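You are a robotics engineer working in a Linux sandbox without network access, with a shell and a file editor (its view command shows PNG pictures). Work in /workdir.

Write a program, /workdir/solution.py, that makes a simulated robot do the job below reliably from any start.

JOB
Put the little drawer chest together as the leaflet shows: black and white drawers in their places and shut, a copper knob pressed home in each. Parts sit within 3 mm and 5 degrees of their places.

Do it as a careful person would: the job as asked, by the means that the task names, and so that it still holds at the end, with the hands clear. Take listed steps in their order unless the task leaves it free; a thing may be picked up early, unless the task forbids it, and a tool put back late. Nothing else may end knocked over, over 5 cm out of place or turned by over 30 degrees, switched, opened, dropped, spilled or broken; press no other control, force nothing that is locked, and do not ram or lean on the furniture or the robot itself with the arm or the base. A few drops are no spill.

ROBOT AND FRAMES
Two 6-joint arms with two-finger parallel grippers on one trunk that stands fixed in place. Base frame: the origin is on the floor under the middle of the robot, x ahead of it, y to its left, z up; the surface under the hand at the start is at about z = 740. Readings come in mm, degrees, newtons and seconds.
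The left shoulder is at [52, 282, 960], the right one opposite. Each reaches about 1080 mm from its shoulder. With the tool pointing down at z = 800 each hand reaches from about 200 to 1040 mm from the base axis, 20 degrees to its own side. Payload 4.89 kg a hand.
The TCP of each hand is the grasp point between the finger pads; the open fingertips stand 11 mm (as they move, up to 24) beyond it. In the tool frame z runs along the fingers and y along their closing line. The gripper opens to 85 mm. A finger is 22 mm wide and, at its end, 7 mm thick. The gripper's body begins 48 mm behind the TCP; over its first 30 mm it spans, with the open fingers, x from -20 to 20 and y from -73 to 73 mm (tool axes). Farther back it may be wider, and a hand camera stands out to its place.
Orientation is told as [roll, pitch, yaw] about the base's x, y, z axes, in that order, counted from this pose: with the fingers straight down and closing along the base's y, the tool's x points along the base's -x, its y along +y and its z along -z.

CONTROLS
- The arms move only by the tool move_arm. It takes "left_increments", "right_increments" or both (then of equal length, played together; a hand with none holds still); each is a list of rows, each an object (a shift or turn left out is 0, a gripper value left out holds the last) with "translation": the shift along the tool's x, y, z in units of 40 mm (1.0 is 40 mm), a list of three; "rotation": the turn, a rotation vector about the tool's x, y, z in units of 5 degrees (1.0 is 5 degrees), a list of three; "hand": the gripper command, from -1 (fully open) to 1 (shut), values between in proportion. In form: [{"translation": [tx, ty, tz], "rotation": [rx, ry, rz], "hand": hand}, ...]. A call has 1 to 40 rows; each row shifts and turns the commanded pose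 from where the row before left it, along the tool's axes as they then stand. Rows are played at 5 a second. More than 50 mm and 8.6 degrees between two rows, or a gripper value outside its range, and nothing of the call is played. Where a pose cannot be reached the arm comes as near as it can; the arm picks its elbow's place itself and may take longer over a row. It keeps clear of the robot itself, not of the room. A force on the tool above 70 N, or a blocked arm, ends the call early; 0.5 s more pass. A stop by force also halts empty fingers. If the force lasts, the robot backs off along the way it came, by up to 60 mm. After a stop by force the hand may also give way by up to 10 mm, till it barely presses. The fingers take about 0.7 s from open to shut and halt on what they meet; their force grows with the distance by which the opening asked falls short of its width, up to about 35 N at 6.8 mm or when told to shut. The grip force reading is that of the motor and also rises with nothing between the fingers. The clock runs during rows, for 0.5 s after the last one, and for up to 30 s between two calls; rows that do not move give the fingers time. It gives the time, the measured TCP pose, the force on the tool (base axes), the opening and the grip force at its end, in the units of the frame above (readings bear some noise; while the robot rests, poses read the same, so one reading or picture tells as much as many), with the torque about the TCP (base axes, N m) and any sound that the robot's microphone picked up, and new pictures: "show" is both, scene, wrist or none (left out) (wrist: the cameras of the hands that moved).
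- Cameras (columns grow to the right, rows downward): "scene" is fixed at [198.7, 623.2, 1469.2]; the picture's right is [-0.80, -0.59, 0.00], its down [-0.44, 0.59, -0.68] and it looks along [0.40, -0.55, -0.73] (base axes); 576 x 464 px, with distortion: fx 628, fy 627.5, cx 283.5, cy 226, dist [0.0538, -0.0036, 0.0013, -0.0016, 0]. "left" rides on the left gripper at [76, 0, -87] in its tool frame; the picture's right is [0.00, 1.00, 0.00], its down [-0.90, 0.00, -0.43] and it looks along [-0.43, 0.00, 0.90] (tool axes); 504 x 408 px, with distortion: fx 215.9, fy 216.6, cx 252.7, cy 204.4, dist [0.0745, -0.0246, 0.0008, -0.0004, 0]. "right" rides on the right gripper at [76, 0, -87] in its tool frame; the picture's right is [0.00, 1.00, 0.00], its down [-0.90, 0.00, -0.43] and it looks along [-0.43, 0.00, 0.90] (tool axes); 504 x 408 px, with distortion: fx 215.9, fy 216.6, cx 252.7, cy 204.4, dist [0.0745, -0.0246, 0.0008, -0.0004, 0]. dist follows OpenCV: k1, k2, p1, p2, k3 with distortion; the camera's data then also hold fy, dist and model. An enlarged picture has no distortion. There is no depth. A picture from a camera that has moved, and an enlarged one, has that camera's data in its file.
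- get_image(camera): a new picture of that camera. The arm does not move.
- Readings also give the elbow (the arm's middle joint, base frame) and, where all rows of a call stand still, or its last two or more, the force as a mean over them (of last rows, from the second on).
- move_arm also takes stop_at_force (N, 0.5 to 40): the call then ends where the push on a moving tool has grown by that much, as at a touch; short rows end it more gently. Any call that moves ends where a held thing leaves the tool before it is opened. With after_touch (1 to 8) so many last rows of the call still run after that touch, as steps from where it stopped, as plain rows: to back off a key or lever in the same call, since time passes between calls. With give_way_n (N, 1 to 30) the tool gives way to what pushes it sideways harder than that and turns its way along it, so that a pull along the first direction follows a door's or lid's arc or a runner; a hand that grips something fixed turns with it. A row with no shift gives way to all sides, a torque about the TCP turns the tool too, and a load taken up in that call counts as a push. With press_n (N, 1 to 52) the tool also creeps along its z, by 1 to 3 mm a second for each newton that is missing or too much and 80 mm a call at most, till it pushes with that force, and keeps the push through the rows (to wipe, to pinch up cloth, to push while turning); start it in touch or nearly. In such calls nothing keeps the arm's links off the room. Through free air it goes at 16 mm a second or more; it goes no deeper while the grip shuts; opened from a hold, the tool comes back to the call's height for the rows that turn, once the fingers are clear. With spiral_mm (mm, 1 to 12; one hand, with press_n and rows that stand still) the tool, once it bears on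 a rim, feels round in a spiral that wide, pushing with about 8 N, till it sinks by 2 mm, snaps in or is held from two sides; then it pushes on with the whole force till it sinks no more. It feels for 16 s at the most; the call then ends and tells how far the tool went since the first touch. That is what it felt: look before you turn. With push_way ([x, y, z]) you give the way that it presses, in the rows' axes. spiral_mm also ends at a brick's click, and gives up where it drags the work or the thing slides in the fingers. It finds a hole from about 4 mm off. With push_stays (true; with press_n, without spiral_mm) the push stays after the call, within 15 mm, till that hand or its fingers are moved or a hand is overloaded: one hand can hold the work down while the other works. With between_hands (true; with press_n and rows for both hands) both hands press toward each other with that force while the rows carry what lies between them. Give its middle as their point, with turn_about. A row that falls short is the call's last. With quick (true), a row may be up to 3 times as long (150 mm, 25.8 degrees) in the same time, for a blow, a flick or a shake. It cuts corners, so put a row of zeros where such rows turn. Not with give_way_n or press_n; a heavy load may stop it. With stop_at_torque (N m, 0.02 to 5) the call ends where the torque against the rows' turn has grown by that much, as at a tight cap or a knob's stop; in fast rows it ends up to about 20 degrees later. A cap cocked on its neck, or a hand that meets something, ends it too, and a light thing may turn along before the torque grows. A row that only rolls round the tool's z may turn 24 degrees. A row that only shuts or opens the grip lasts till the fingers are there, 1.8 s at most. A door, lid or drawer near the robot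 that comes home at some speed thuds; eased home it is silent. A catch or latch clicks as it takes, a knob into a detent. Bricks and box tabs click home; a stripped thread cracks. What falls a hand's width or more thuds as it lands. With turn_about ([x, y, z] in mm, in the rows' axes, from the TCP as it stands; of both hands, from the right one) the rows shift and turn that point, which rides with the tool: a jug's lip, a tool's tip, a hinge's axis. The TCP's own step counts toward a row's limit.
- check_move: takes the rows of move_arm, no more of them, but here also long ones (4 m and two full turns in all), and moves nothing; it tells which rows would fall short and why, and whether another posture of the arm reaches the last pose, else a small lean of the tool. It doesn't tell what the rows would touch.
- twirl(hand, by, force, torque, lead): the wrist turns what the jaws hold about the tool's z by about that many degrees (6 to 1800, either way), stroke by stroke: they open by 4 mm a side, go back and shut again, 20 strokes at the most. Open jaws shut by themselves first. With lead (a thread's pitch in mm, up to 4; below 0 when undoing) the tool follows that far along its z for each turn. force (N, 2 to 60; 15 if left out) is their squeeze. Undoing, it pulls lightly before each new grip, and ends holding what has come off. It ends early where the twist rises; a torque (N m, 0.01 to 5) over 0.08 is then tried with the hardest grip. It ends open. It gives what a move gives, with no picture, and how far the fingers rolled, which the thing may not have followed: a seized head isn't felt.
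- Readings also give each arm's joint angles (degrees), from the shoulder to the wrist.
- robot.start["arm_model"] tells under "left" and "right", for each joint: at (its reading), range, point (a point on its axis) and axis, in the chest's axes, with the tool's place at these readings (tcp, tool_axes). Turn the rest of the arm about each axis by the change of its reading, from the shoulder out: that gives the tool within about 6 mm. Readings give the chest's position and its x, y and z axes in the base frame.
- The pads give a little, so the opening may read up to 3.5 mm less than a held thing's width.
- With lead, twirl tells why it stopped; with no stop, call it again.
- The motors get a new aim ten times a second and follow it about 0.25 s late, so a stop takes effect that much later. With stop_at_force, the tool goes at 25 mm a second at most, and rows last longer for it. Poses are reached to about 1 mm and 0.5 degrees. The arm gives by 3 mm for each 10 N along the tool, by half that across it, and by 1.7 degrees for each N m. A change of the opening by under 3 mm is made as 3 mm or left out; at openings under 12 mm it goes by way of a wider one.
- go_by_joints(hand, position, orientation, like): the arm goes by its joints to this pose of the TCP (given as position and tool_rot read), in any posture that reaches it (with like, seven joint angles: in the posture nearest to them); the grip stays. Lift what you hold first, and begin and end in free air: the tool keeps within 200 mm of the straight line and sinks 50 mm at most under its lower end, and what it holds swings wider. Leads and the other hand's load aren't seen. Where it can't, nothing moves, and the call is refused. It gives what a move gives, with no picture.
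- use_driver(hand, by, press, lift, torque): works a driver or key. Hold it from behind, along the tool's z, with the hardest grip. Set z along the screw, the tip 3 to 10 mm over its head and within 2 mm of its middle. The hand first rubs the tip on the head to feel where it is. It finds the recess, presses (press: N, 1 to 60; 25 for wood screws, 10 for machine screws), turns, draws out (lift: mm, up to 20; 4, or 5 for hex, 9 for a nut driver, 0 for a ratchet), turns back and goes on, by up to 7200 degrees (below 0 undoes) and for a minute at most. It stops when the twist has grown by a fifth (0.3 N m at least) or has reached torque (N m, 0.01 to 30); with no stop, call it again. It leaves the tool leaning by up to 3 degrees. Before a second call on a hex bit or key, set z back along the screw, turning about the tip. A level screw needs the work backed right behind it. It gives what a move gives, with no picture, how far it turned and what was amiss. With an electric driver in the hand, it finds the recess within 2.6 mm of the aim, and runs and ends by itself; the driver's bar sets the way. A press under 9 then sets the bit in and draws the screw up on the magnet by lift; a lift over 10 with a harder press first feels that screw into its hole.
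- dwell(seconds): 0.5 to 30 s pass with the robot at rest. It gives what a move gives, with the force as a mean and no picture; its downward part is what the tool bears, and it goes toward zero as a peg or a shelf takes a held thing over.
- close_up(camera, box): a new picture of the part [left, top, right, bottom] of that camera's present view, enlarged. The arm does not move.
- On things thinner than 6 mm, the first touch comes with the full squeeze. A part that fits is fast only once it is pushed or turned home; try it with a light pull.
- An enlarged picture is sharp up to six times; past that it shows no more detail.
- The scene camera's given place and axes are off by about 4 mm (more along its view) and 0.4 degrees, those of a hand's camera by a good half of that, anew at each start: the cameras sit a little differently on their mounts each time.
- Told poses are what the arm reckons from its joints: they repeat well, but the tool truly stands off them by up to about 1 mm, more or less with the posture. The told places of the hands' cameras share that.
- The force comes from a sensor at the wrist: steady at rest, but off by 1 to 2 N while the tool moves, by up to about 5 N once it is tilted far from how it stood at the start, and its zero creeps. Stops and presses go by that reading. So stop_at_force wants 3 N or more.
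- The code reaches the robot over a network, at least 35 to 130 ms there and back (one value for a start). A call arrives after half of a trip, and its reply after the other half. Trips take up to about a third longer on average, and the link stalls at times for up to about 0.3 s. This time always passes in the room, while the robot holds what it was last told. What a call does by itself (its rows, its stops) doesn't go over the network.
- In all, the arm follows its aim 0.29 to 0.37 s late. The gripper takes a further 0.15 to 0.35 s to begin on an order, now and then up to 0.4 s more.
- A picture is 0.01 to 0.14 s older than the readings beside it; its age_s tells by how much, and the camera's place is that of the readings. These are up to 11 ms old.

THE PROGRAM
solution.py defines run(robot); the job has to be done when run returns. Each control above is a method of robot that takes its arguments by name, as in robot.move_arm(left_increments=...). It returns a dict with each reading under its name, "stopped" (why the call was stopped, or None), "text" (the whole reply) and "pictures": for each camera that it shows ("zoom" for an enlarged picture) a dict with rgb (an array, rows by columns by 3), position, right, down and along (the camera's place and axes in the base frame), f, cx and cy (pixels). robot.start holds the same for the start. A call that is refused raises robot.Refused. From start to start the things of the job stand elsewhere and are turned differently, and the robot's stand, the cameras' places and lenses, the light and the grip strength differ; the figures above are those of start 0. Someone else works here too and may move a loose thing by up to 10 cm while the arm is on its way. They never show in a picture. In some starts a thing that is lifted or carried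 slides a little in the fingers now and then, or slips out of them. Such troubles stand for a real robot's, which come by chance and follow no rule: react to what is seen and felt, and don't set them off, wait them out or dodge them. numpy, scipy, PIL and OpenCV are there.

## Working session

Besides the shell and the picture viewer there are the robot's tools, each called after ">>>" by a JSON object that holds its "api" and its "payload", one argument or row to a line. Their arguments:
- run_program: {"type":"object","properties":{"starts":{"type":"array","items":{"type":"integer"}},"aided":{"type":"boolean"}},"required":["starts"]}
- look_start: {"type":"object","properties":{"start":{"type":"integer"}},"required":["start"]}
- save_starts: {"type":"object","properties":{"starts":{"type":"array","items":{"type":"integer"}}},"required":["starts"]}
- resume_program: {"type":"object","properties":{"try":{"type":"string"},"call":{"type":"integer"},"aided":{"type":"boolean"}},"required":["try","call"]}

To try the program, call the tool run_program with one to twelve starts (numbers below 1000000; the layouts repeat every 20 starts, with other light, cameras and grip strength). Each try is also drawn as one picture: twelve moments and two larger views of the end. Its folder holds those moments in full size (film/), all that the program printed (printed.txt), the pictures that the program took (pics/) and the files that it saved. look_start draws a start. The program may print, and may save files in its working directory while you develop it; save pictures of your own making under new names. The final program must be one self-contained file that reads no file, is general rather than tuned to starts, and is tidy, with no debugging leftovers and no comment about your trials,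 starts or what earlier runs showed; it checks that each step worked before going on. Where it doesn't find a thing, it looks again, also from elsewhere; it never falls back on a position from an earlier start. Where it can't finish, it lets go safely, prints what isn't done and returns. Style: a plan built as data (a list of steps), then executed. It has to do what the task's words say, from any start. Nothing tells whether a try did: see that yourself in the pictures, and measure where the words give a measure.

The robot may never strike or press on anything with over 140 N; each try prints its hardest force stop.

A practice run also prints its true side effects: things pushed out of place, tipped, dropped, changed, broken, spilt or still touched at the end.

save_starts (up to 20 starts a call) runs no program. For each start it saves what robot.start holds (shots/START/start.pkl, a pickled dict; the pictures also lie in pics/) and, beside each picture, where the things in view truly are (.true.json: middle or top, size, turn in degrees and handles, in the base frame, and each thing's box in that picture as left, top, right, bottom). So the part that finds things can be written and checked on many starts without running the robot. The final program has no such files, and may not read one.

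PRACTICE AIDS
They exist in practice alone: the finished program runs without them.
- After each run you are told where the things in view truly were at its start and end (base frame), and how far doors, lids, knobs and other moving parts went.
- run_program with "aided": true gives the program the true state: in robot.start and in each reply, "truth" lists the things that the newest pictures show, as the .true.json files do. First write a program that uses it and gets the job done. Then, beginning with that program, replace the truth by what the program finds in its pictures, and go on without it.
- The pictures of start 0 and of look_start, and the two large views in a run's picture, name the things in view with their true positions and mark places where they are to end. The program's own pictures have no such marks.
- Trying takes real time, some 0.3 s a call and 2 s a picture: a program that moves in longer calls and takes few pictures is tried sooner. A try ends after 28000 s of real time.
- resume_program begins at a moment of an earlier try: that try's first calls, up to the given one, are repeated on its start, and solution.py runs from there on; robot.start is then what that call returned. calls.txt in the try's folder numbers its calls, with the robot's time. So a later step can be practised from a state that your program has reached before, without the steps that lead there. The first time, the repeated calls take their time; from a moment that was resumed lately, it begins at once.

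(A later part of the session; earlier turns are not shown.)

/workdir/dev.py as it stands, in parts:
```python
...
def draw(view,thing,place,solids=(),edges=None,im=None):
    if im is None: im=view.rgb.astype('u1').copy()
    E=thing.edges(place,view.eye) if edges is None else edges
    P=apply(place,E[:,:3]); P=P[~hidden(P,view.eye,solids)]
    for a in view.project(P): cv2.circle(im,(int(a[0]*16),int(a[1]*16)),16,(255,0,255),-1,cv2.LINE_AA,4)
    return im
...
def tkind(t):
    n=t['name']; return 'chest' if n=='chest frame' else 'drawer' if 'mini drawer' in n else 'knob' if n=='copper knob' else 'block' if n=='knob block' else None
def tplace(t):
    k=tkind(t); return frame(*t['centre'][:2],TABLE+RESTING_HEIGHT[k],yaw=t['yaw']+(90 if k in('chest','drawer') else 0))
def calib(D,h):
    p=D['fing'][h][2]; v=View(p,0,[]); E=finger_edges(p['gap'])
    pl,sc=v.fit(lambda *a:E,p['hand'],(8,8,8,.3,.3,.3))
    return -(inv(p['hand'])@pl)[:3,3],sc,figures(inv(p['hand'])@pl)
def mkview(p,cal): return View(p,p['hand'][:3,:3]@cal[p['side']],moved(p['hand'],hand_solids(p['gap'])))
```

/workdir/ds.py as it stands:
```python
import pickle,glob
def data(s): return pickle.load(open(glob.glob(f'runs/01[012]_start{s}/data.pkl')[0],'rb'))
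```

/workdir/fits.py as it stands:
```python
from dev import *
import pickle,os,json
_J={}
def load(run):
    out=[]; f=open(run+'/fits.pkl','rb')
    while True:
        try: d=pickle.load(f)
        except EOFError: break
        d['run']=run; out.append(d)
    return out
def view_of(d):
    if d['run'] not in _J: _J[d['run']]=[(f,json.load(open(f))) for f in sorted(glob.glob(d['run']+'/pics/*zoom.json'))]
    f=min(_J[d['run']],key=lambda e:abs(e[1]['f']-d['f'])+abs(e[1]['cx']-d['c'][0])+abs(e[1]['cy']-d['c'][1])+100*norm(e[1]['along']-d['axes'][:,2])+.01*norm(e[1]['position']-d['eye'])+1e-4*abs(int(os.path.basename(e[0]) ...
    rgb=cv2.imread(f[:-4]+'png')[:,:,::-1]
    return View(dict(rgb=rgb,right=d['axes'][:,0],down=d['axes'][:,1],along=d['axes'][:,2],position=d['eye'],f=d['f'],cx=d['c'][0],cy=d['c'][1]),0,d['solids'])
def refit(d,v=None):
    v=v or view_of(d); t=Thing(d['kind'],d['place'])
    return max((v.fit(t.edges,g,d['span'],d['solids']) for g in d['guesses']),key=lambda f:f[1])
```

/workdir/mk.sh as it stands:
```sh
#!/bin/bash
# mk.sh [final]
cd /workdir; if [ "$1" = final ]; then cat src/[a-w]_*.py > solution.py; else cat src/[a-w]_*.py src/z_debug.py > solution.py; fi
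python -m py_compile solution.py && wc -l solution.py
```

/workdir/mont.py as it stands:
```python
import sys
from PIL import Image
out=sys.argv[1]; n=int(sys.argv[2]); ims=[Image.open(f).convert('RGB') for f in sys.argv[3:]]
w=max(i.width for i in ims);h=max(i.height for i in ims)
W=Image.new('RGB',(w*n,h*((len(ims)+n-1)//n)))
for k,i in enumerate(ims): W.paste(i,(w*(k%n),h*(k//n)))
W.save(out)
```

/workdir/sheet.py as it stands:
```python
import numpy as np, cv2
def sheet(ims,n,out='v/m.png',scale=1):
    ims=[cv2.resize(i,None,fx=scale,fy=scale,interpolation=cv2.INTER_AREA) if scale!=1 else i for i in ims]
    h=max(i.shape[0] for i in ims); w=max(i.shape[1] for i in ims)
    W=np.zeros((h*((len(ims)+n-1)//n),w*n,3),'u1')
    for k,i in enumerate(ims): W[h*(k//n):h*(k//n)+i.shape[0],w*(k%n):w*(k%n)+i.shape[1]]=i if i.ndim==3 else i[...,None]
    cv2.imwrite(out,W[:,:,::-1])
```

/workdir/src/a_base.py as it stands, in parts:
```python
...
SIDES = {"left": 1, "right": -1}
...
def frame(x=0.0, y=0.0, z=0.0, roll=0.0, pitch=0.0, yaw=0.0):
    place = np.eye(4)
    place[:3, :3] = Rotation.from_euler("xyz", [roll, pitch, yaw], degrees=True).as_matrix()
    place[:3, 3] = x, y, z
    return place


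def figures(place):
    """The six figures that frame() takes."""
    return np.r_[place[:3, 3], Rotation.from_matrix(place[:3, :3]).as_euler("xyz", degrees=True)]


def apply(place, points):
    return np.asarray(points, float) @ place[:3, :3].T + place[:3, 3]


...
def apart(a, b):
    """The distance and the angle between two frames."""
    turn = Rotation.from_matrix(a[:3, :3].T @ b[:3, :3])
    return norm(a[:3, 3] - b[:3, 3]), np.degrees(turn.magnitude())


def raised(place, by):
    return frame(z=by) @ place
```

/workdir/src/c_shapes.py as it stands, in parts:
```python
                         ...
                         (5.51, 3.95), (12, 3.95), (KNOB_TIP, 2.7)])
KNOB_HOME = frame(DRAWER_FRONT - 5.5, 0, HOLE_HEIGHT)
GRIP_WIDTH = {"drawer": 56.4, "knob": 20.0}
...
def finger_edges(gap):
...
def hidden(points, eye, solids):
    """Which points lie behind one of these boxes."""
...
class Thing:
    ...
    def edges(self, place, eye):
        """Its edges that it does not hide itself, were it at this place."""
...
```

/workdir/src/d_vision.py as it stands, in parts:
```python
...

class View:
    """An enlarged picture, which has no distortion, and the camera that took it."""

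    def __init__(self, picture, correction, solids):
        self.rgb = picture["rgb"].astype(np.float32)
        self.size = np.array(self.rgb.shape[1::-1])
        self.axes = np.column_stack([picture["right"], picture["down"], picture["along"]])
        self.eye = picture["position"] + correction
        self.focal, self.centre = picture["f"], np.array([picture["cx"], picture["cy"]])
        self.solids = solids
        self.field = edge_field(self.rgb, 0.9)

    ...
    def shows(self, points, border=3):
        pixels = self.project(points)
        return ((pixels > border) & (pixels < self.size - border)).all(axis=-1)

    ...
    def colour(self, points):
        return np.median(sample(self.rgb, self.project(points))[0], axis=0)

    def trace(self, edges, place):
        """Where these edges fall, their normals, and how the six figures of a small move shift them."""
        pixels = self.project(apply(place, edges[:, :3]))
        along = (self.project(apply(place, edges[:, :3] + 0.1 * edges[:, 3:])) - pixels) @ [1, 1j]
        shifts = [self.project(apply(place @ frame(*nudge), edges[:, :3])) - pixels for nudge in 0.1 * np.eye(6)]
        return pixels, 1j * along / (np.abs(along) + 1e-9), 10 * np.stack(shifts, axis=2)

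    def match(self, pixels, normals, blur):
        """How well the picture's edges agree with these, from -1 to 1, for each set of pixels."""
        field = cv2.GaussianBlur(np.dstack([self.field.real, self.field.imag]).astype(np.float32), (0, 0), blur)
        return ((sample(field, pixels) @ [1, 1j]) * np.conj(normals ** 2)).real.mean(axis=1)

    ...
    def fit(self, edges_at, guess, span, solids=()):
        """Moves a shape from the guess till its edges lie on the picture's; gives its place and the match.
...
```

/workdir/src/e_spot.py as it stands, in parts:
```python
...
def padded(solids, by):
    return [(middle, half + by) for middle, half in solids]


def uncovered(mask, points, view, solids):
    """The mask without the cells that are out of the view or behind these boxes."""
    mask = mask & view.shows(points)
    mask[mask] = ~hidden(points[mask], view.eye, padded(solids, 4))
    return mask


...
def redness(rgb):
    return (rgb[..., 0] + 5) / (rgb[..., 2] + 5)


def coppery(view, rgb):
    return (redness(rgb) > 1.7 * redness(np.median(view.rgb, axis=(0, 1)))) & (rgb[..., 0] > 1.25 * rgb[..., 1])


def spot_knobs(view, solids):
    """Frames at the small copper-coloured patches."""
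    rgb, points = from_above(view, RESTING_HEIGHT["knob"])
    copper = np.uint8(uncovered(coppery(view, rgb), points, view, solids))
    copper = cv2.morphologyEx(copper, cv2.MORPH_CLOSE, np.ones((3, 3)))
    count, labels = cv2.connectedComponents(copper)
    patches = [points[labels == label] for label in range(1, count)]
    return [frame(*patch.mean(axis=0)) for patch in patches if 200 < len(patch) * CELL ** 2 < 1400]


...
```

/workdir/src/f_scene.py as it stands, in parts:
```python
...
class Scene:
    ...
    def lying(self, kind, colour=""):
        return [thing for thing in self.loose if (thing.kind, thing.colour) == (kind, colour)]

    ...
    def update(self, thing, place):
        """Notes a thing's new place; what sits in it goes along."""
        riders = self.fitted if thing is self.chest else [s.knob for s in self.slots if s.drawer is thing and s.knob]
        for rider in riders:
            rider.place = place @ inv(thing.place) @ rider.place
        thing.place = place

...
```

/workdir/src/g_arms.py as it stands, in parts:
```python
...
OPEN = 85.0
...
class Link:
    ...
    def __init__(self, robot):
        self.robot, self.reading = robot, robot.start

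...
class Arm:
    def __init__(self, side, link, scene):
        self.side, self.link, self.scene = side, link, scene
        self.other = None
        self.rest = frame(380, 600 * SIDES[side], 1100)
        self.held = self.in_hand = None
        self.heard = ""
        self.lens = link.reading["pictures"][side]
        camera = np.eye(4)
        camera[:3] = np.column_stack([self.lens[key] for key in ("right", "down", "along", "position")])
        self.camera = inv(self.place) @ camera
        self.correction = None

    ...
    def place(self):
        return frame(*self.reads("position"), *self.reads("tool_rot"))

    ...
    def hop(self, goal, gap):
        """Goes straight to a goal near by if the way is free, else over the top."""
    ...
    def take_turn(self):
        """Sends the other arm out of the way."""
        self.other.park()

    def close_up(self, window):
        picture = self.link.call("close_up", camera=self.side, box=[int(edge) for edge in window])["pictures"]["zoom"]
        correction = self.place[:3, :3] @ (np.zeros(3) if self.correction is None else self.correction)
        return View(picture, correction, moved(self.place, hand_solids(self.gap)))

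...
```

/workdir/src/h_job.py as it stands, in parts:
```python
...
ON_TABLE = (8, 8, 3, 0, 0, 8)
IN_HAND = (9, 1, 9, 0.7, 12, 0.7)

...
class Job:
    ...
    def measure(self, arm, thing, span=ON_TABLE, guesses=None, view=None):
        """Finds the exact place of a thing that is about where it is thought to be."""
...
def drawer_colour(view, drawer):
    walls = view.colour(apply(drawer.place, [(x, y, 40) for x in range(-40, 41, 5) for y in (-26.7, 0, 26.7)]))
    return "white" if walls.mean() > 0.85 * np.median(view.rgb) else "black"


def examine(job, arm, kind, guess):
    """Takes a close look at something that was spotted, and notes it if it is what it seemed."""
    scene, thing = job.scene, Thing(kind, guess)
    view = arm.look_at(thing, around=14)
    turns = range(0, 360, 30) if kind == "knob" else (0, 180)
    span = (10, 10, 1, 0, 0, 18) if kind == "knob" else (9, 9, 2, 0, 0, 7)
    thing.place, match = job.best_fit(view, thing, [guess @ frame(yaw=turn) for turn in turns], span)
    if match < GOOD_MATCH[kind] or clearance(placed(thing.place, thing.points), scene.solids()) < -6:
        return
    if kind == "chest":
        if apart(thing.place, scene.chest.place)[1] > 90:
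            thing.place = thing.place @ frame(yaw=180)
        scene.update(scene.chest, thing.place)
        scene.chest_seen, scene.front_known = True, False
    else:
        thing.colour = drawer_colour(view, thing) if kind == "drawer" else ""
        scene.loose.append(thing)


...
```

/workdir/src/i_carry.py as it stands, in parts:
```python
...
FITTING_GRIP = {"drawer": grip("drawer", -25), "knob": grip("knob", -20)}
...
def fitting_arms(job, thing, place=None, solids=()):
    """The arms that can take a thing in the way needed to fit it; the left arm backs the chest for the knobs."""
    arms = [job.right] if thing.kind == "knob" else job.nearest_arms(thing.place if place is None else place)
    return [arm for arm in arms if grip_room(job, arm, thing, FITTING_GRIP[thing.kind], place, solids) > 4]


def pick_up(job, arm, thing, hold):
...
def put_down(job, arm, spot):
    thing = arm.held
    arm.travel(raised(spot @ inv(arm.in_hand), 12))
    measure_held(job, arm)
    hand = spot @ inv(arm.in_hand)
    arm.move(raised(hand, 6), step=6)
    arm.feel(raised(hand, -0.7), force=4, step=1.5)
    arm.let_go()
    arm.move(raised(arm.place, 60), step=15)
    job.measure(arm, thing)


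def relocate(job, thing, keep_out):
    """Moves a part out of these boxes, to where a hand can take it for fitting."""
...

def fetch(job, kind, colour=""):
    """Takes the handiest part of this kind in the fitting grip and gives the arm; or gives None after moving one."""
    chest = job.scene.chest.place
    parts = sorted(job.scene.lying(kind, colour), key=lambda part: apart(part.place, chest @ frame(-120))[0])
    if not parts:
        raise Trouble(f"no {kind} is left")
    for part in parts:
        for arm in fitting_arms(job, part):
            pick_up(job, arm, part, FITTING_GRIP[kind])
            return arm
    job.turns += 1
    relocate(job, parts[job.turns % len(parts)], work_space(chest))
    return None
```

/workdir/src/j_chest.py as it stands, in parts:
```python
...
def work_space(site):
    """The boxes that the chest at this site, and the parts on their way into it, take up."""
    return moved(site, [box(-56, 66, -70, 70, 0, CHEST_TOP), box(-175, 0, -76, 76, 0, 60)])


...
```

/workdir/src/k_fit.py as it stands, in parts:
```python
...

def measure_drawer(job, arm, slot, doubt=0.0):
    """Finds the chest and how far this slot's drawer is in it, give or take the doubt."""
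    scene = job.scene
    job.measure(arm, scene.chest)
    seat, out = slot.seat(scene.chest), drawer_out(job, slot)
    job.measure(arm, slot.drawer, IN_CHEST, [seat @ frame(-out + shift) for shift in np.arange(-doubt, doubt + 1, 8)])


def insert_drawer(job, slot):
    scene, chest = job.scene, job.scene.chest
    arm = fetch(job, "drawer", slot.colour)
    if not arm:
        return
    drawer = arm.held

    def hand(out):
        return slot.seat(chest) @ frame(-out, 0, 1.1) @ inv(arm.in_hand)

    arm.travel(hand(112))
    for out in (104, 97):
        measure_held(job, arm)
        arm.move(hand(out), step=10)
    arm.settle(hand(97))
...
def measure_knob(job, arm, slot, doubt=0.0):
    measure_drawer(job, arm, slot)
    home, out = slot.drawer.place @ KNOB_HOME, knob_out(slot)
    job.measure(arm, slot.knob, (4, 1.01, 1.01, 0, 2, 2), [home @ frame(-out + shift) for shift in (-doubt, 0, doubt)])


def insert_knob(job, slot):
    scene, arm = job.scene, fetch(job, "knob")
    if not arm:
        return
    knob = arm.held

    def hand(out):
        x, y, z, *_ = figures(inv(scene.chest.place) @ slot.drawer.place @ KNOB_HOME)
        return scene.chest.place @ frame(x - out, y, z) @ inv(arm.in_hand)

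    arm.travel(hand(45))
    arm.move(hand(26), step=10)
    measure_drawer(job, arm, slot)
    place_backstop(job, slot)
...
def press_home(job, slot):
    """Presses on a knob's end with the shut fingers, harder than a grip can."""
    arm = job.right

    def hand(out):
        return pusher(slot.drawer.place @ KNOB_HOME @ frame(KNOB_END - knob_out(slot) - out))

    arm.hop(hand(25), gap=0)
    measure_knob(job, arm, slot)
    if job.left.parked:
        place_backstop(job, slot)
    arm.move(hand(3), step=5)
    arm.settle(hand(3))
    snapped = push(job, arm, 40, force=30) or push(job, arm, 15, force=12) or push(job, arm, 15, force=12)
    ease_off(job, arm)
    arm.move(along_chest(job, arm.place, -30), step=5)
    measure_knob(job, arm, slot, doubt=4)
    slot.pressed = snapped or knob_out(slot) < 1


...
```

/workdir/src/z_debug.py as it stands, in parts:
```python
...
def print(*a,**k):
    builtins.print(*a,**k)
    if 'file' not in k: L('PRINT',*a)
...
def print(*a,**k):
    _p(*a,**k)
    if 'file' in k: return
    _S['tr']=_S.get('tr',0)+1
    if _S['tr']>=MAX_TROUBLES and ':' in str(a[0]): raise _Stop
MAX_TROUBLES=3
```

```bash
cd /workdir && cat > t9.py <<'E'
from dev import *
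for s in range(100,120):
    D=data(s); cal={h:calib(D,h)[0] for h in SIDES}; R=[]
    T=[Thing(tkind(t),tplace(t)) for t in D['truth'] if tkind(t)]
    for p in D['over']:
        v=mkview(p,cal)
        for k in T:
            if k.kind!='knob': continue
            P=apply(k.place,[(x,y,0) for x in range(-13,-2,2) for y in range(-7,8,2)])
            if v.shows(P).all() and not hidden(P,v.eye,padded(v.solids+[b for t in T if t is not k for b in t.solids],4)).any():
                c=v.colour(P); R.append((c[0]/c[1],redness(c)))
    print(s,np.min(R,0),np.max(R,0),end=' | ')
E
python t9.py
```

```text
100 [1.48 2.11] [1.84 3.16] | 101 [1.49 2.28] [1.97 3.69] | 102 [1.59 2.32] [1.8  3.29] | 103 [1.67 2.94] [2.23 4.88] | 104 [1.35 2.01] [1.79 3.2 ] | 105 [1.52 2.12] [1.87 3.22] | 106 [1.6  2.58] [2.06 3.93] | 107 [1.39 1.97] [1.86 3.22] | 108 [1.58 2.54] [1.83 3.32] | 109 [1.48 2.16] [1.79 3.14] | 110 [1.48 2.16] [1.8  3.31] | 111 [1.33 1.77] [1.85 3.59] | 112 [1.35 2.  ] [1.71 2.98] | 113 [1.38 1.97] [1.82 3.02] | 114 [1.58 2.42] [1.98 3.53] | 115 [1.39 1.84] [1.81 3.32] | 116 [1.53 2.  ] [1.88 3.49] | 117 [1.47 2.14] [1.82 3.22] | 118 [1.32 1.72] [1.96 3.31] | 119 [1.36 1.92] [1.91 3.47] | 
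```

```bash
cd /workdir && python - <<'E'
def sub(f,a,b):
    s=open(f).read(); assert s.count(a)==1,(f,a,s.count(a)); open(f,'w').write(s.replace(a,b))
sub('src/e_spot.py','''def coppery(view, rgb):
    return (redness(rgb) > 1.7 * redness(np.median(view.rgb, axis=(0, 1)))) & (rgb[..., 0] > 1.25 * rgb[..., 1])
''','''def coppery(rgb):
    return rgb[..., 0] > 1.25 * rgb[..., 1]
''')
sub('src/e_spot.py','''    copper = np.uint8(uncovered(coppery(view, rgb), points, view, solids))
    copper = cv2.morphologyEx(copper, cv2.MORPH_CLOSE, np.ones((3, 3)))
''','''    copper = coppery(rgb) & (redness(rgb) > 1.7 * redness(np.median(view.rgb, axis=(0, 1))))
    copper = cv2.morphologyEx(np.uint8(uncovered(copper, points, view, solids)), cv2.MORPH_CLOSE, np.ones((3, 3)))
''')
sub('src/h_job.py','''    else:
        thing.colour = drawer_colour(view, thing) if kind == "drawer" else ""
''','''    elif kind != "knob" or coppery(view.colour(apply(thing.place, KNOB_HEAD))):
        thing.colour = drawer_colour(view, thing) if kind == "drawer" else ""
''')
sub('src/c_shapes.py','KNOB_HOME =','KNOB_HEAD = [(x, y, 0) for x in range(-13, -2, 2) for y in range(-7, 8, 2)]\nKNOB_HOME =')
E
./mk.sh
```

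```text
1499 solution.py
```

>>> {"api": "run_program", "payload": {
  "starts": [19],
  "aided": true
}}

```text
start 19: the program ran to its end; ended at 337 s after 156 calls; force stops 0; side effects: dc drawer4 is still touched; picture: runs/017_start19/film.png
truly, at the start (base frame, mm): chest frame middle [571.0, 98.0, 798.0], turned -77.0 degrees; black mini drawer middle [547.0, 348.0, 762.0], turned -69.0 degrees; white mini drawer middle [453.0, 224.0, 762.0], turned -95.0 degrees; white mini drawer middle [497.0, -90.0, 762.0], turned -90.0 degrees; black mini drawer middle [568.0, -203.0, 762.0], turned -84.0 degrees; copper knob middle [722.0, -18.0, 750.0], turned 60.0 degrees; copper knob middle [746.0, -151.0, 750.0], turned 67.0 degrees; copper knob middle [469.0, 114.0, 750.0], turned -120.0 degrees; copper knob middle [681.0, 163.0, 750.0], turned -18.0 degrees; knob block middle [690.0, -150.0, 748.0], turned -90.0 degrees; steel ball middle [702.0, -451.0, 762.0], turned 90.0 degrees; drawer chest leaflet middle [889.0, 90.0, 873.0], turned -90.0 degrees; steel ball middle [748.0, -451.0, 762.0], turned 90.0 degrees
truly, at the end (base frame, mm): chest frame middle [595.0, 91.0, 798.0], turned -90.0 degrees; black mini drawer middle [555.0, 399.0, 762.0], turned -67.0 degrees; white mini drawer middle [453.0, 224.0, 762.0], turned -95.0 degrees; white mini drawer middle [497.0, -90.0, 762.0], turned -90.0 degrees; black mini drawer middle [442.0, 120.0, 785.0], turned -89.0 degrees; copper knob middle [722.0, -18.0, 750.0], turned 60.0 degrees; copper knob middle [746.0, -151.0, 750.0], turned 67.0 degrees; copper knob middle [383.0, -67.0, 750.0], turned -89.0 degrees; copper knob middle [681.0, 163.0, 750.0], turned -18.0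 degrees; knob block middle [690.0, -150.0, 748.0], turned -90.0 degrees
stand the chest facing the robot: the knob is not where it was expected
put in the bottom left drawer: the drawer is not where it was expected
put in the bottom left drawer: the chest is not where it was expected
DEBUG STOP
```

```bash
cd /workdir; cat > tr.sh <<'E'
#!/bin/bash
# tr.sh run [lines] : context of each trouble
awk -v N=${2:-6} '{b[NR]=$0} /PRINT/{for(i=NR-N-3;i<=NR;i++) if(b[i]!~/TROUBLE/ && i>last) print substr(b[i],1,190); last=NR; print "--"}' $1/log.txt | sed "s/\['stopped in row \([0-9]*\) ([a-z]* hand): the force on the tool changed.*/STOP \1/; s/\['\?\"\?stopped in row \([0-9]*\) ([a-z]* hand): the force on the tool changed.*/STOP \1/; s/  */ /g"
E
chmod +x tr.sh; ./tr.sh runs/017_start19 9; python mont.py v/m.png 3 $(grep -B1 "TROUBLE" runs/017_start19/log.txt | grep " fit " | sed 's/^\[\([0-9]*\)\] *fit \([a-z]*\).*/\1 \2/' | while read n k; do printf "runs/017_start19/f%04d_%s.jpg " $n $k; done)
```

```text
[34] find_front t 60.0
[37] fit chest 0.83 [571.6 98.4 742.3 -0. -0. 12.6] d [-1.1 -0.3 2.3 -0. -0.1] err [0.6 0.4 2.3]
[37] relocate knob[473. 114.] t 71.3
[37] pick_up left knob[473. 114.] [ 2.9 -0. 18.8 0. -25. 180. ] t 71.3
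[39] fit knob 0.79 [ 470.2 114.6 751.2 0. 0. -119. ] d [ 1.1 -2.1 1.2 0. 1.3] err [1.2 0.6 1.2]
[41] mv l {'stop_at_force': 7} [468.5 112.6 770.5] [ -0.1 -25. 60.8] F [0.2 0.8 1.1] gap 40.5 []
[42] fit knob 0.70 [ 470.5 114.4 750.9 0. 0. -119.2] d [-0. 0.4 0.9 0. -0.2] err [1.5 0.4 0.9]
[45] fit knob HELD 0.66 [ 469.1 113.9 763.9 0.1 0.4 -119.6] d [ 1.1 -0. 0.8 0.4 -0.4] err [ 0.1 -0.1 1.9]
[45] put_down left [380. -65. 750. 0. 0. 0.] t 86.1
[48] fit knob HELD 0.35 [382.9 -65.5 763. 0.2 -0.2 0.6] d [ 2.1 0.1 0.8 -0.3 0.5] err [ 1.9 -0.5 3. ]
[48] PRINT stand the chest facing the robot: the knob is not where it was expected
--
[93] fit chest 0.77 [571.5 98.2 741.1 0. -0. 12.6] d [-0.5 -0.3 1.1 -0. 0.1] err [0.5 0.2 1.1]
[94] mv l {'stop_at_force': 4} [572.3 98.1 868.1] [ 0. 0.1 12.5] F [0.6 0. 1.4] gap 85.3 STOP 11
[95] mv l {'press_n': 13} [572.4 97.9 867.8] [-0.1 -0.2 12.7] F [-2.9 0.9 14. ] gap 85.6 []
[96] mv l {'press_n': 13} [580.1 89.7 867.5] [-0.3 -0.2 0.4] F [-0.1 -1.5 10.6] gap 85.6 []
[99] fit chest 0.73 [579.4 90.3 741.1 -0. -0. 0.8] d [-1.2 1.2 1.1 -0. 0.4] err [1.4 0.3 1.1]
[99] find_front t 193.0
[101] fit chest 0.85 [579. 90. 742.3 -0. -0. 0.9] d [-0.4 -0.3 2.3 -0. 0.1] err [ 1. -0. 2.3]
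[101] insert_drawer bottom left t 196.0
[101] pick_up left drawer[550. 350.] [-21.4 0. 32.1 0. -25. 0. ] t 196.0
[103] fit drawer 0.03 [569.8 346. 745.8 0. 0. 23. ] d [ 16.7 -10.3 5.8 0. 2. ] err [ 14.8 -53. 5.8]
[103] PRINT put in the bottom left drawer: the drawer is not where it was expected
--
[136] fit chest 0.83 [579.1 90.1 742.4 0. -0. 0.8] d [-0.9 -0.9 2.4 -0. -0.2] err [1.1 0.1 2.4]
[136] insert_drawer bottom left t 266.2
[136] pick_up right drawer[ 568. -203.] [-21.4 0. 32.1 0. -25. 0. ] t 266.2
[139] fit drawer 0.84 [ 568.2 -202.9 740.8 -0. 0. 6.2] d [0.2 0.4 0.8 0. 0.1] err [0.2 0.1 0.8]
[141] mv r {'stop_at_force': 7} [ 547. -205.4 773.2] [ 0.1 -25. 6.4] F [0.2 0.3 1.1] gap 74.5 []
[142] fit drawer 0.80 [ 568.1 -202.8 740.7 -0. 0. 6.3] d [-0. 0.1 0.7 0. 0. ] err [0.1 0.2 0.7]
[145] fit drawer HELD 0.69 [ 568.7 -203.4 751.8 -0.1 0. 6.2] d [ 0.6 -0.3 -0.3 0. -0.2] err [-0.3 -0.3 0.8]
[147] fit drawer HELD 0.68 [462.4 120.3 762.2 -0.1 0.4 0.6] d [-0.3 0.1 0.4 0.2 -0.1] err [-0.5 0.3 0.2]
[149] fit drawer HELD 0.71 [470.5 118.9 763.6 -0.1 -0.4 0.7] d [ 0.2 -0.4 -0.2 -0. -0.1] err [ 0.4 -0.1 0.6]
[154] mv r {'stop_at_force': 7} [484.1 120.5 795.8] [ 0.3 -25.3 1.3] F [-0.6 0. -1. ] gap 56.4 []
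[155] fit chest 0.52 [582.4 87.7 743.6 0. -0. 0.6] d [ 3.3 -2.4 1.2 0. -0.2] err [-13.6 -3.3 3.6]
[156] PRINT put in the bottom left drawer: the chest is not where it was expected
--
```

View /workdir/v/m.png

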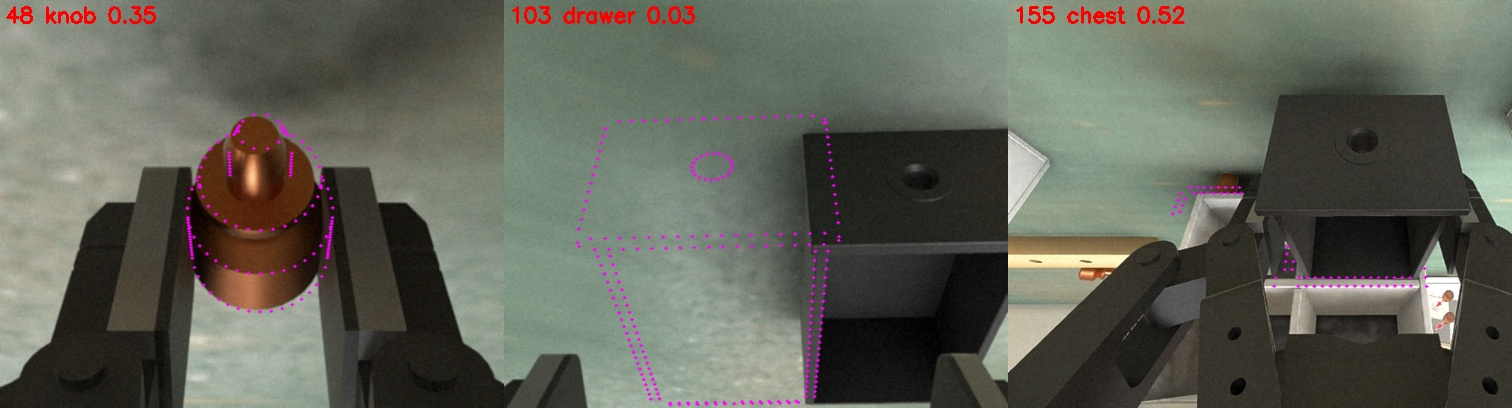

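```bash
cd /workdir && cat > t6.py <<'E'
from fits import *
ims=[]
for a in sys.argv[1:]:
    run,n=a.split(':'); run=glob.glob('runs/'+run+'*')[0]
    for d in [d for d in load(run) if d['n']==int(n)]:
      v=view_of(d); t=Thing(d['kind'],d['place'])
      for pl in (d['guesses'][len(d['guesses'])//2],refit(d,v)[0]):
        E=t.edges(pl,v.eye); P=apply(pl,E[:,:3]); E=E[v.shows(P)&~hidden(P,v.eye,d['solids'])]; lw=np.abs(E[:,3])>.7
        print(n,d['kind'],figures(pl),lw.sum(),(~lw).sum(),np.array([v.match(*v.trace(g,pl)[:2],.5)[0] for g in (E[lw],E[~lw]) if len(g)]))
        ims.append(draw(v,t,pl,d['solids']))
      ims.append(np.uint8(np.dstack([np.abs(v.field)]*3)*255))
sheet(ims,3)
E
python t6.py 017:48 017:45; cat > t10.py <<'E'
from dev import *
# calibration residual: fit of things at close range vs truth for both hands
for s in range(100,120):
    D=data(s)
    print(s,[ (h,calib(D,h)[0],round(calib(D,h)[1],2),[round(p['gap'],1) for p in D['fing'][h]]) for h in SIDES])
E
python t10.py | head -8; cat src/x_collect.py
```

```text
48 knob [380.81 -65.6  762.18   0.19   0.1    0.16] 58 84 [0.32 0.32]
48 knob [382.87 -65.45 763.01   0.18  -0.16   0.61] 58 83 [0.36 0.35]
45 knob [ 469.64  114.85  763.04    0.09    0.   -119.24] 58 83 [0.65 0.64]
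45 knob [ 469.06  113.92  763.89    0.09    0.4  -119.6 ] 58 83 [0.66 0.69]
100 [('left', array([1.16, 4.62, 2.86]), np.float64(0.96), [85.1, 85.1, 85.1]), ('right', array([-0.3 , -0.65,  1.38]), np.float64(0.94), [85.1, 85.1, 85.1])]
101 [('left', array([-0.66, -1.54,  2.2 ]), np.float64(0.97), [85.3, 85.3, 85.3]), ('right', array([2.48, 0.56, 1.75]), np.float64(0.93), [85.3, 85.3, 85.3])]
102 [('left', array([-2.23,  0.64,  1.93]), np.float64(0.95), [85.3, 85.3, 85.3]), ('right', array([-0.28, -1.96,  2.17]), np.float64(0.96), [85.3, 85.3, 85.3])]
103 [('left', array([ 0.61, -0.7 , -0.87]), np.float64(0.96), [85.1, 85.1, 85.1]), ('right', array([ 4.51,  0.27, -1.41]), np.float64(0.96), [85.1, 85.1, 85.1])]
104 [('left', array([-0.84, -1.74,  1.3 ]), np.float64(0.97), [85.2, 85.2, 85.2]), ('right', array([-1.69,  1.44,  0.93]), np.float64(0.96), [85.2, 85.2, 85.2])]
105 [('left', array([ 1.54, -0.68, -5.73]), np.float64(0.69), [85.0, 85.0, 85.0]), ('right', array([ 1.69,  1.26, -3.2 ]), np.float64(0.93), [85.0, 85.0, 85.0])]
106 [('left', array([1.4 , 2.72, 0.67]), np.float64(0.96), [85.1, 85.1, 85.1]), ('right', array([0.02, 0.28, 2.92]), np.float64(0.94), [85.1, 85.1, 85.1])]
107 [('left', array([ 2.79, -0.56, -2.94]), np.float64(0.92), [85.1, 85.1, 85.1]), ('right', array([-0.14,  2.03,  0.6 ]), np.float64(0.9), [85.1, 85.1, 85.1])]
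import pickle
class Bot:
    def __init__(s,robot): s.robot=robot; s.last=robot.start
    def pose(s,h): return frame(*s.last[h+'_position'],*s.last[h+'_tool_rot'])
    def go(s,h,*path,gap=None,step=40,turn=7.5,**kw):
        P=tween(h,[s.pose(h),*path],step,turn); rows=[]
        for a,b in zip(P,P[1:]):
            d=inv(a)@b
            rows.append({'translation':list(HAND_TO_TOOL@d[:3,3]/40),'rotation':list(HAND_TO_TOOL@Rotation.from_matrix(d[:3,:3]).as_rotvec(degrees=True)/5)})
            if gap is not None: rows[-1]['hand']=1-gap/42.5
        rows+=[{}]*2
        for i in range(0,len(rows),40):
            s.last=s.robot.move_arm(**{h+'_increments':rows[i:i+40]},**kw)
            if s.last['stopped']: print('STOP',s.last['stopped'])
def run(robot):
    b=Bot(robot); D={'over':[],'zoom':[],'fing':{},'truth':[]}
    def zoom(h,box):
        r=robot.close_up(camera=h,box=[int(x) for x in box]); p=r['pictures']['zoom']; p['hand']=b.pose(h); p['side']=h; p['gap']=b.last[h+'_finger_gap']; p['box']=box
        for t in r.get('truth',[]):
            if not any(o['name']==t['name'] and o['centre']==t['centre'] for o in D['truth']): D['truth'].append(t)
        return p,r.get('truth',[])
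    for h,s in sorted(SIDES.items(),key=lambda k:-abs(b.pose(k[0])[1,3])): b.go(h,frame(380,600*s,1080))
    done={}
    for h,s in SIDES.items():
        D['fing'][h]=[zoom(h,bx)[0] for bx in ([125,215,225,296],[280,215,380,296],[112,160,392,387])]
        for x,y in ((500,330),(500,110),(720,110),(720,330)):
            b.go(h,frame(x,y*s,1060))
            p,T=zoom(h,[84,0,420,272]); D['over'].append(p)
            raw=robot.start['pictures'][h]
            for t in T:
                r={'chest frame':110,'copper knob':35,'knob block':110}.get(t['name'],75 if 'mini drawer' in t['name'] else 0)
                key=(t['name'],*t['centre'])
                if not r or done.get(key,0)>=2: continue
                d=np.array(t['centre'])-p['position']; z=d@p['along']; u=raw['cx']+raw['f']*(d@p['right'])/z; v=raw['cy']+raw['f']*(d@p['down'])/z
                if not(110<u<394 and 25<v<215): continue
                w=max(raw['f']*r/z,34); 
                v=np.clip(v,w,408-w)
                q,_=zoom(h,[u-w*1.235,v-w,u+w*1.235,v+w]); q['thing']=t; D['zoom'].append(q); done[key]=done.get(key,0)+1
        b.go(h,frame(380,600*s,1080))
    pickle.dump(D,open('data.pkl','wb'))
```

View /workdir/v/m.png

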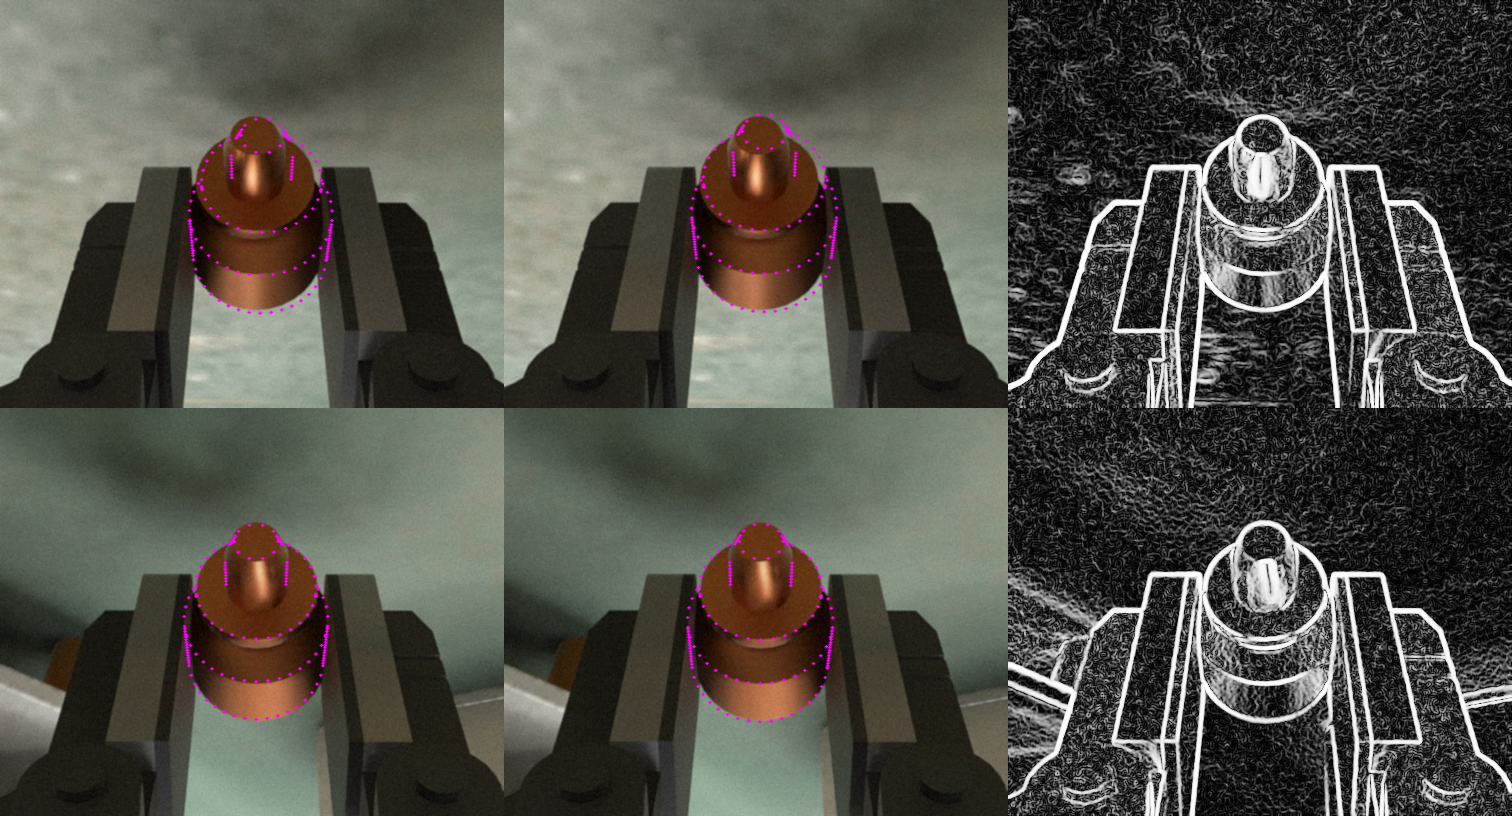

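```bash
cd /workdir && python t10.py | sed 's/np.float64//g; s/array//g; s/\[85[^]]*\]//g' | awk '{print}' | grep -v "(0\.9.*(0\.9"; python - <<'E'
from dev import *
D=data(105); p=D['fing']['left'][2]; v=View(p,0,[]); E=finger_edges(p['gap'])
pl,sc=v.fit(lambda *a:E,p['hand'],(8,8,8,.3,.3,.3)); print(sc,figures(inv(p['hand'])@pl))
ims=[draw(v,None,pl,edges=E)]
for dz in (-2,2):
  for dx in (-2,2):
    q,sc=v.fit(lambda *a:E,pl@frame(dx,0,dz),(8,8,8,.3,.3,.3)); print(sc,figures(inv(p['hand'])@q))
sheet([cv2.resize(ims[0],None,fx=2,fy=2)],1)
E
```

```text
105 [('left', ([ 1.54, -0.68, -5.73]), (0.69), ), ('right', ([ 1.69,  1.26, -3.2 ]), (0.93), )]
108 [('left', ([0.7 , 0.63, 0.82]), (0.94), ), ('right', ([ 1.77,  2.25, -0.69]), (0.78), )]
0.6881203795136558 [-1.54  0.68  5.73 -0.12 -0.2  -0.11]
0.6974169825963831 [-1.52  0.7   5.76 -0.17 -0.3  -0.16]
0.6972552071600338 [-1.52  0.7   5.76 -0.17 -0.3  -0.16]
0.6972548919399184 [-1.52  0.7   5.76 -0.17 -0.3  -0.16]
0.6972548910265061 [-1.52  0.7   5.76 -0.17 -0.3  -0.16]
```

View /workdir/v/m.png

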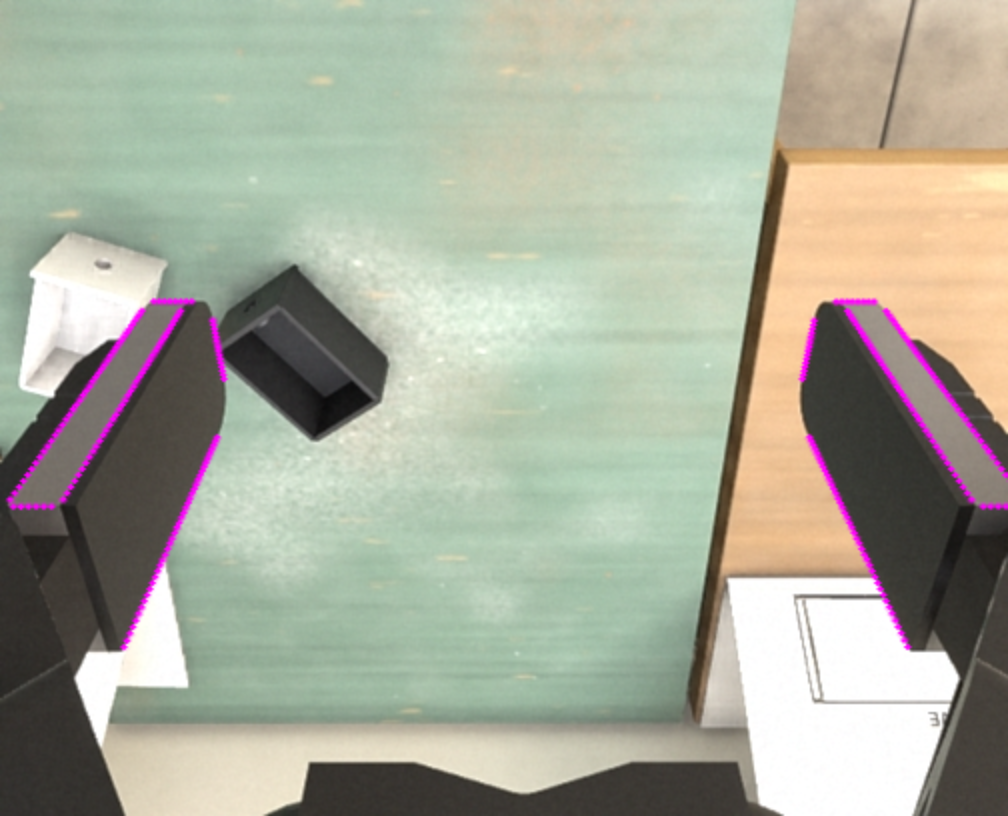

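```bash
cd /workdir && python - <<'E'
def sub(f,a,b):
    s=open(f).read(); assert s.count(a)==1,(f,a,s.count(a)); open(f,'w').write(s.replace(a,b))
sub('src/g_arms.py','''        camera = np.eye(4)
        camera[:3] = np.column_stack([self.lens[key] for key in ("right", "down", "along", "position")])
        self.camera = inv(self.place) @ camera
''','''        self.camera = inv(self.place) @ camera_frame(self.lens)
''')
sub('src/g_arms.py','''        correction = self.place[:3, :3]''','''        now = figures(camera_frame(picture) @ inv(self.camera))
        self.link.reading.update({f"{self.side}_position": now[:3], f"{self.side}_tool_rot": now[3:]})
        if self.held:
            self.held.place = self.place @ self.in_hand
        correction = self.place[:3, :3]''')
sub('src/d_vision.py','''class View:''','''def camera_frame(picture):
    return np.vstack([np.column_stack([picture[key] for key in ("right", "down", "along", "position")]), (0, 0, 0, 1)])


class View:''')
sub('src/d_vision.py','''np.column_stack([picture["right"], picture["down"], picture["along"]])''','camera_frame(picture)[:3, :3]')
sub('src/h_job.py','IN_HAND = (9, 1, 9, 0.7, 12, 0.7)','IN_HAND = (9, 1.1, 9, 0.7, 12, 0.7)')
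sub('src/i_carry.py','raised(hand, -0.7)','raised(hand, -2.5)')
s=open('src/i_carry.py').read()
a=s.index('def fetch(')
s=s[:a]+'''def choose_part(job, kind, colour=""):
    """The handiest part of this kind and the arm to fit it. Where none can be taken so, moves one and gives None."""
    chest = job.scene.chest.place
    parts = sorted(job.scene.lying(kind, colour), key=lambda part: apart(part.place, chest @ frame(-120))[0])
    for part in parts:
        for arm in fitting_arms(job, part):
            return arm, part
    job.turns += 1
    relocate(job, parts[job.turns % len(parts)], work_space(chest))
    return None, None


'''
open('src/i_carry.py','w').write(s)
sub('src/k_fit.py','''    arm = fetch(job, "drawer", slot.colour)
    if not arm:
        return
    drawer = arm.held
''','''    arm, drawer = choose_part(job, "drawer", slot.colour)
    if not arm:
        return
    face_front(job, arm)
    pick_up(job, arm, drawer, FITTING_GRIP["drawer"])
''')
sub('src/k_fit.py','frame(-out, 0, 1.1)','frame(-out, 0, 0.8)')
sub('src/k_fit.py','''    scene, arm = job.scene, fetch(job, "knob")
    if not arm:
        return
    knob = arm.held
''','''    scene = job.scene
    arm, knob = choose_part(job, "knob")
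    if not arm:
        return
    face_front(job, arm)
    measure_drawer(job, arm, slot)
    pick_up(job, arm, knob, FITTING_GRIP["knob"])
''')
sub('src/k_fit.py','''def measure_drawer(job''','''def face_front(job, arm):
    """Measures the chest from where this hand will work on it, so that its camera's errors cancel."""
    arm.take_turn()
    arm.hop(job.scene.chest.place @ frame(-105, 0, 125, pitch=-25), gap=OPEN)
    job.measure(arm, job.scene.chest)


def measure_drawer(job''')
sub('src/k_fit.py','''    arm = job.right
    arm.take_turn()
    arm.hop(job.scene.chest.place @ frame(-115, 0, 75, pitch=-25), gap=OPEN)
    for slot in job.scene.slots:
        measure_knob(job, arm, slot)
''','''    face_front(job, job.right)
    for slot in job.scene.slots:
        measure_knob(job, job.right, slot)
''')
sub('src/g_arms.py','self.robot, self.reading = robot, robot.start','self.robot, self.reading = robot, dict(robot.start)')
E
sed -i 's/^MAX_TROUBLES=3/MAX_TROUBLES=4/' src/z_debug.py; ./mk.sh
```

```text
1511 solution.py
```

>>> {"api": "run_program", "payload": {
  "starts": [19,1],
  "aided": true
}}

```text
start 19: the program ran to its end; ended at 384 s after 176 calls; force stops 0; side effects: none; picture: runs/018_start19/film.png
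truly, at the start (base frame, mm): chest frame middle [571.0, 98.0, 798.0], turned -77.0 degrees; black mini drawer middle [547.0, 348.0, 762.0], turned -69.0 degrees; white mini drawer middle [453.0, 224.0, 762.0], turned -95.0 degrees; white mini drawer middle [497.0, -90.0, 762.0], turned -90.0 degrees; black mini drawer middle [568.0, -203.0, 762.0], turned -84.0 degrees; copper knob middle [722.0, -18.0, 750.0], turned 60.0 degrees; copper knob middle [746.0, -151.0, 750.0], turned 67.0 degrees; copper knob middle [469.0, 114.0, 750.0], turned -120.0 degrees; copper knob middle [681.0, 163.0, 750.0], turned -18.0 degrees; knob block middle [690.0, -150.0, 748.0], turned -90.0 degrees; steel ball middle [702.0, -451.0, 762.0], turned 90.0 degrees; drawer chest leaflet middle [889.0, 90.0, 873.0], turned -90.0 degrees; steel ball middle [748.0, -451.0, 762.0], turned 90.0 degrees
truly, at the end (base frame, mm): chest frame middle [639.0, 72.0, 798.0], turned -90.0 degrees; black mini drawer middle [547.0, 348.0, 762.0], turned -69.0 degrees; white mini drawer middle [453.0, 224.0, 762.0], turned -95.0 degrees; white mini drawer middle [497.0, -90.0, 762.0], turned -90.0 degrees; black mini drawer middle [380.0, 109.0, 762.0], turned -90.0 degrees; copper knob middle [722.0, -18.0, 750.0], turned 60.0 degrees; copper knob middle [746.0, -151.0, 750.0], turned 67.0 degrees; copper knob middle [380.0, -65.0, 750.0], turned 91.0 degrees; copper knob middle [681.0, 163.0, 750.0], turned -18.0 degrees
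stand the chest facing the robot: the chest is not where it was expected
put in the bottom left drawer: the drawer is not where it was expected
put down what is held: the drawer is not where it was expected
find the parts: not found: drawer
DEBUG STOP

start 1: the program ran to its end; ended at 402 s after 191 calls; force stops 0; side effects: none; picture: runs/018_start1/film.png
truly, at the start (base frame, mm): chest frame middle [554.0, 46.0, 798.0], turned 58.0 degrees; black mini drawer middle [438.0, 297.0, 762.0], turned -52.0 degrees; white mini drawer middle [609.0, 215.0, 762.0], turned -112.0 degrees; white mini drawer middle [525.0, -106.0, 762.0], turned -96.0 degrees; black mini drawer middle [474.0, -227.0, 762.0], turned -97.0 degrees; copper knob middle [747.0, 150.0, 750.0], turned 143.0 degrees; copper knob middle [543.0, -321.0, 750.0], turned -179.0 degrees; copper knob middle [715.0, -22.0, 750.0], turned -83.0 degrees; copper knob middle [748.0, -131.0, 750.0], turned -173.0 degrees; steel ball middle [702.0, -501.0, 762.0], turned 90.0 degrees; steel ball middle [748.0, -501.0, 762.0], turned 90.0 degrees; steel ball middle [702.0, -547.0, 762.0], turned 90.0 degrees; knob block middle [690.0, -200.0, 748.0], turned -90.0 degrees; steel ball middle [748.0, -547.0, 762.0], turned 90.0 degrees; steel ball middle [702.0, -593.0, 762.0], turned 90.0 degrees; ball cage middle [560.0, -560.0, 752.0], turned -80.0 degrees
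truly, at the end (base frame, mm): chest frame middle [554.0, 46.0, 798.0], turned 58.0 degrees; black mini drawer middle [438.0, 297.0, 762.0], turned -52.0 degrees; white mini drawer middle [609.0, 215.0, 762.0], turned -112.0 degrees; white mini drawer middle [525.0, -106.0, 762.0], turned -96.0 degrees; black mini drawer middle [474.0, -227.0, 762.0], turned -97.0 degrees; copper knob middle [747.0, 150.0, 750.0], turned 143.0 degrees; copper knob middle [543.0, -321.0, 750.0], turned -179.0 degrees; copper knob middle [715.0, -22.0, 750.0], turned -83.0 degrees; copper knob middle [748.0, -131.0, 750.0], turned -173.0 degrees
find the parts: not found: drawer
find the parts: not found: drawer
find the parts: not found: drawer
find the parts: not found: drawer
DEBUG STOP
```

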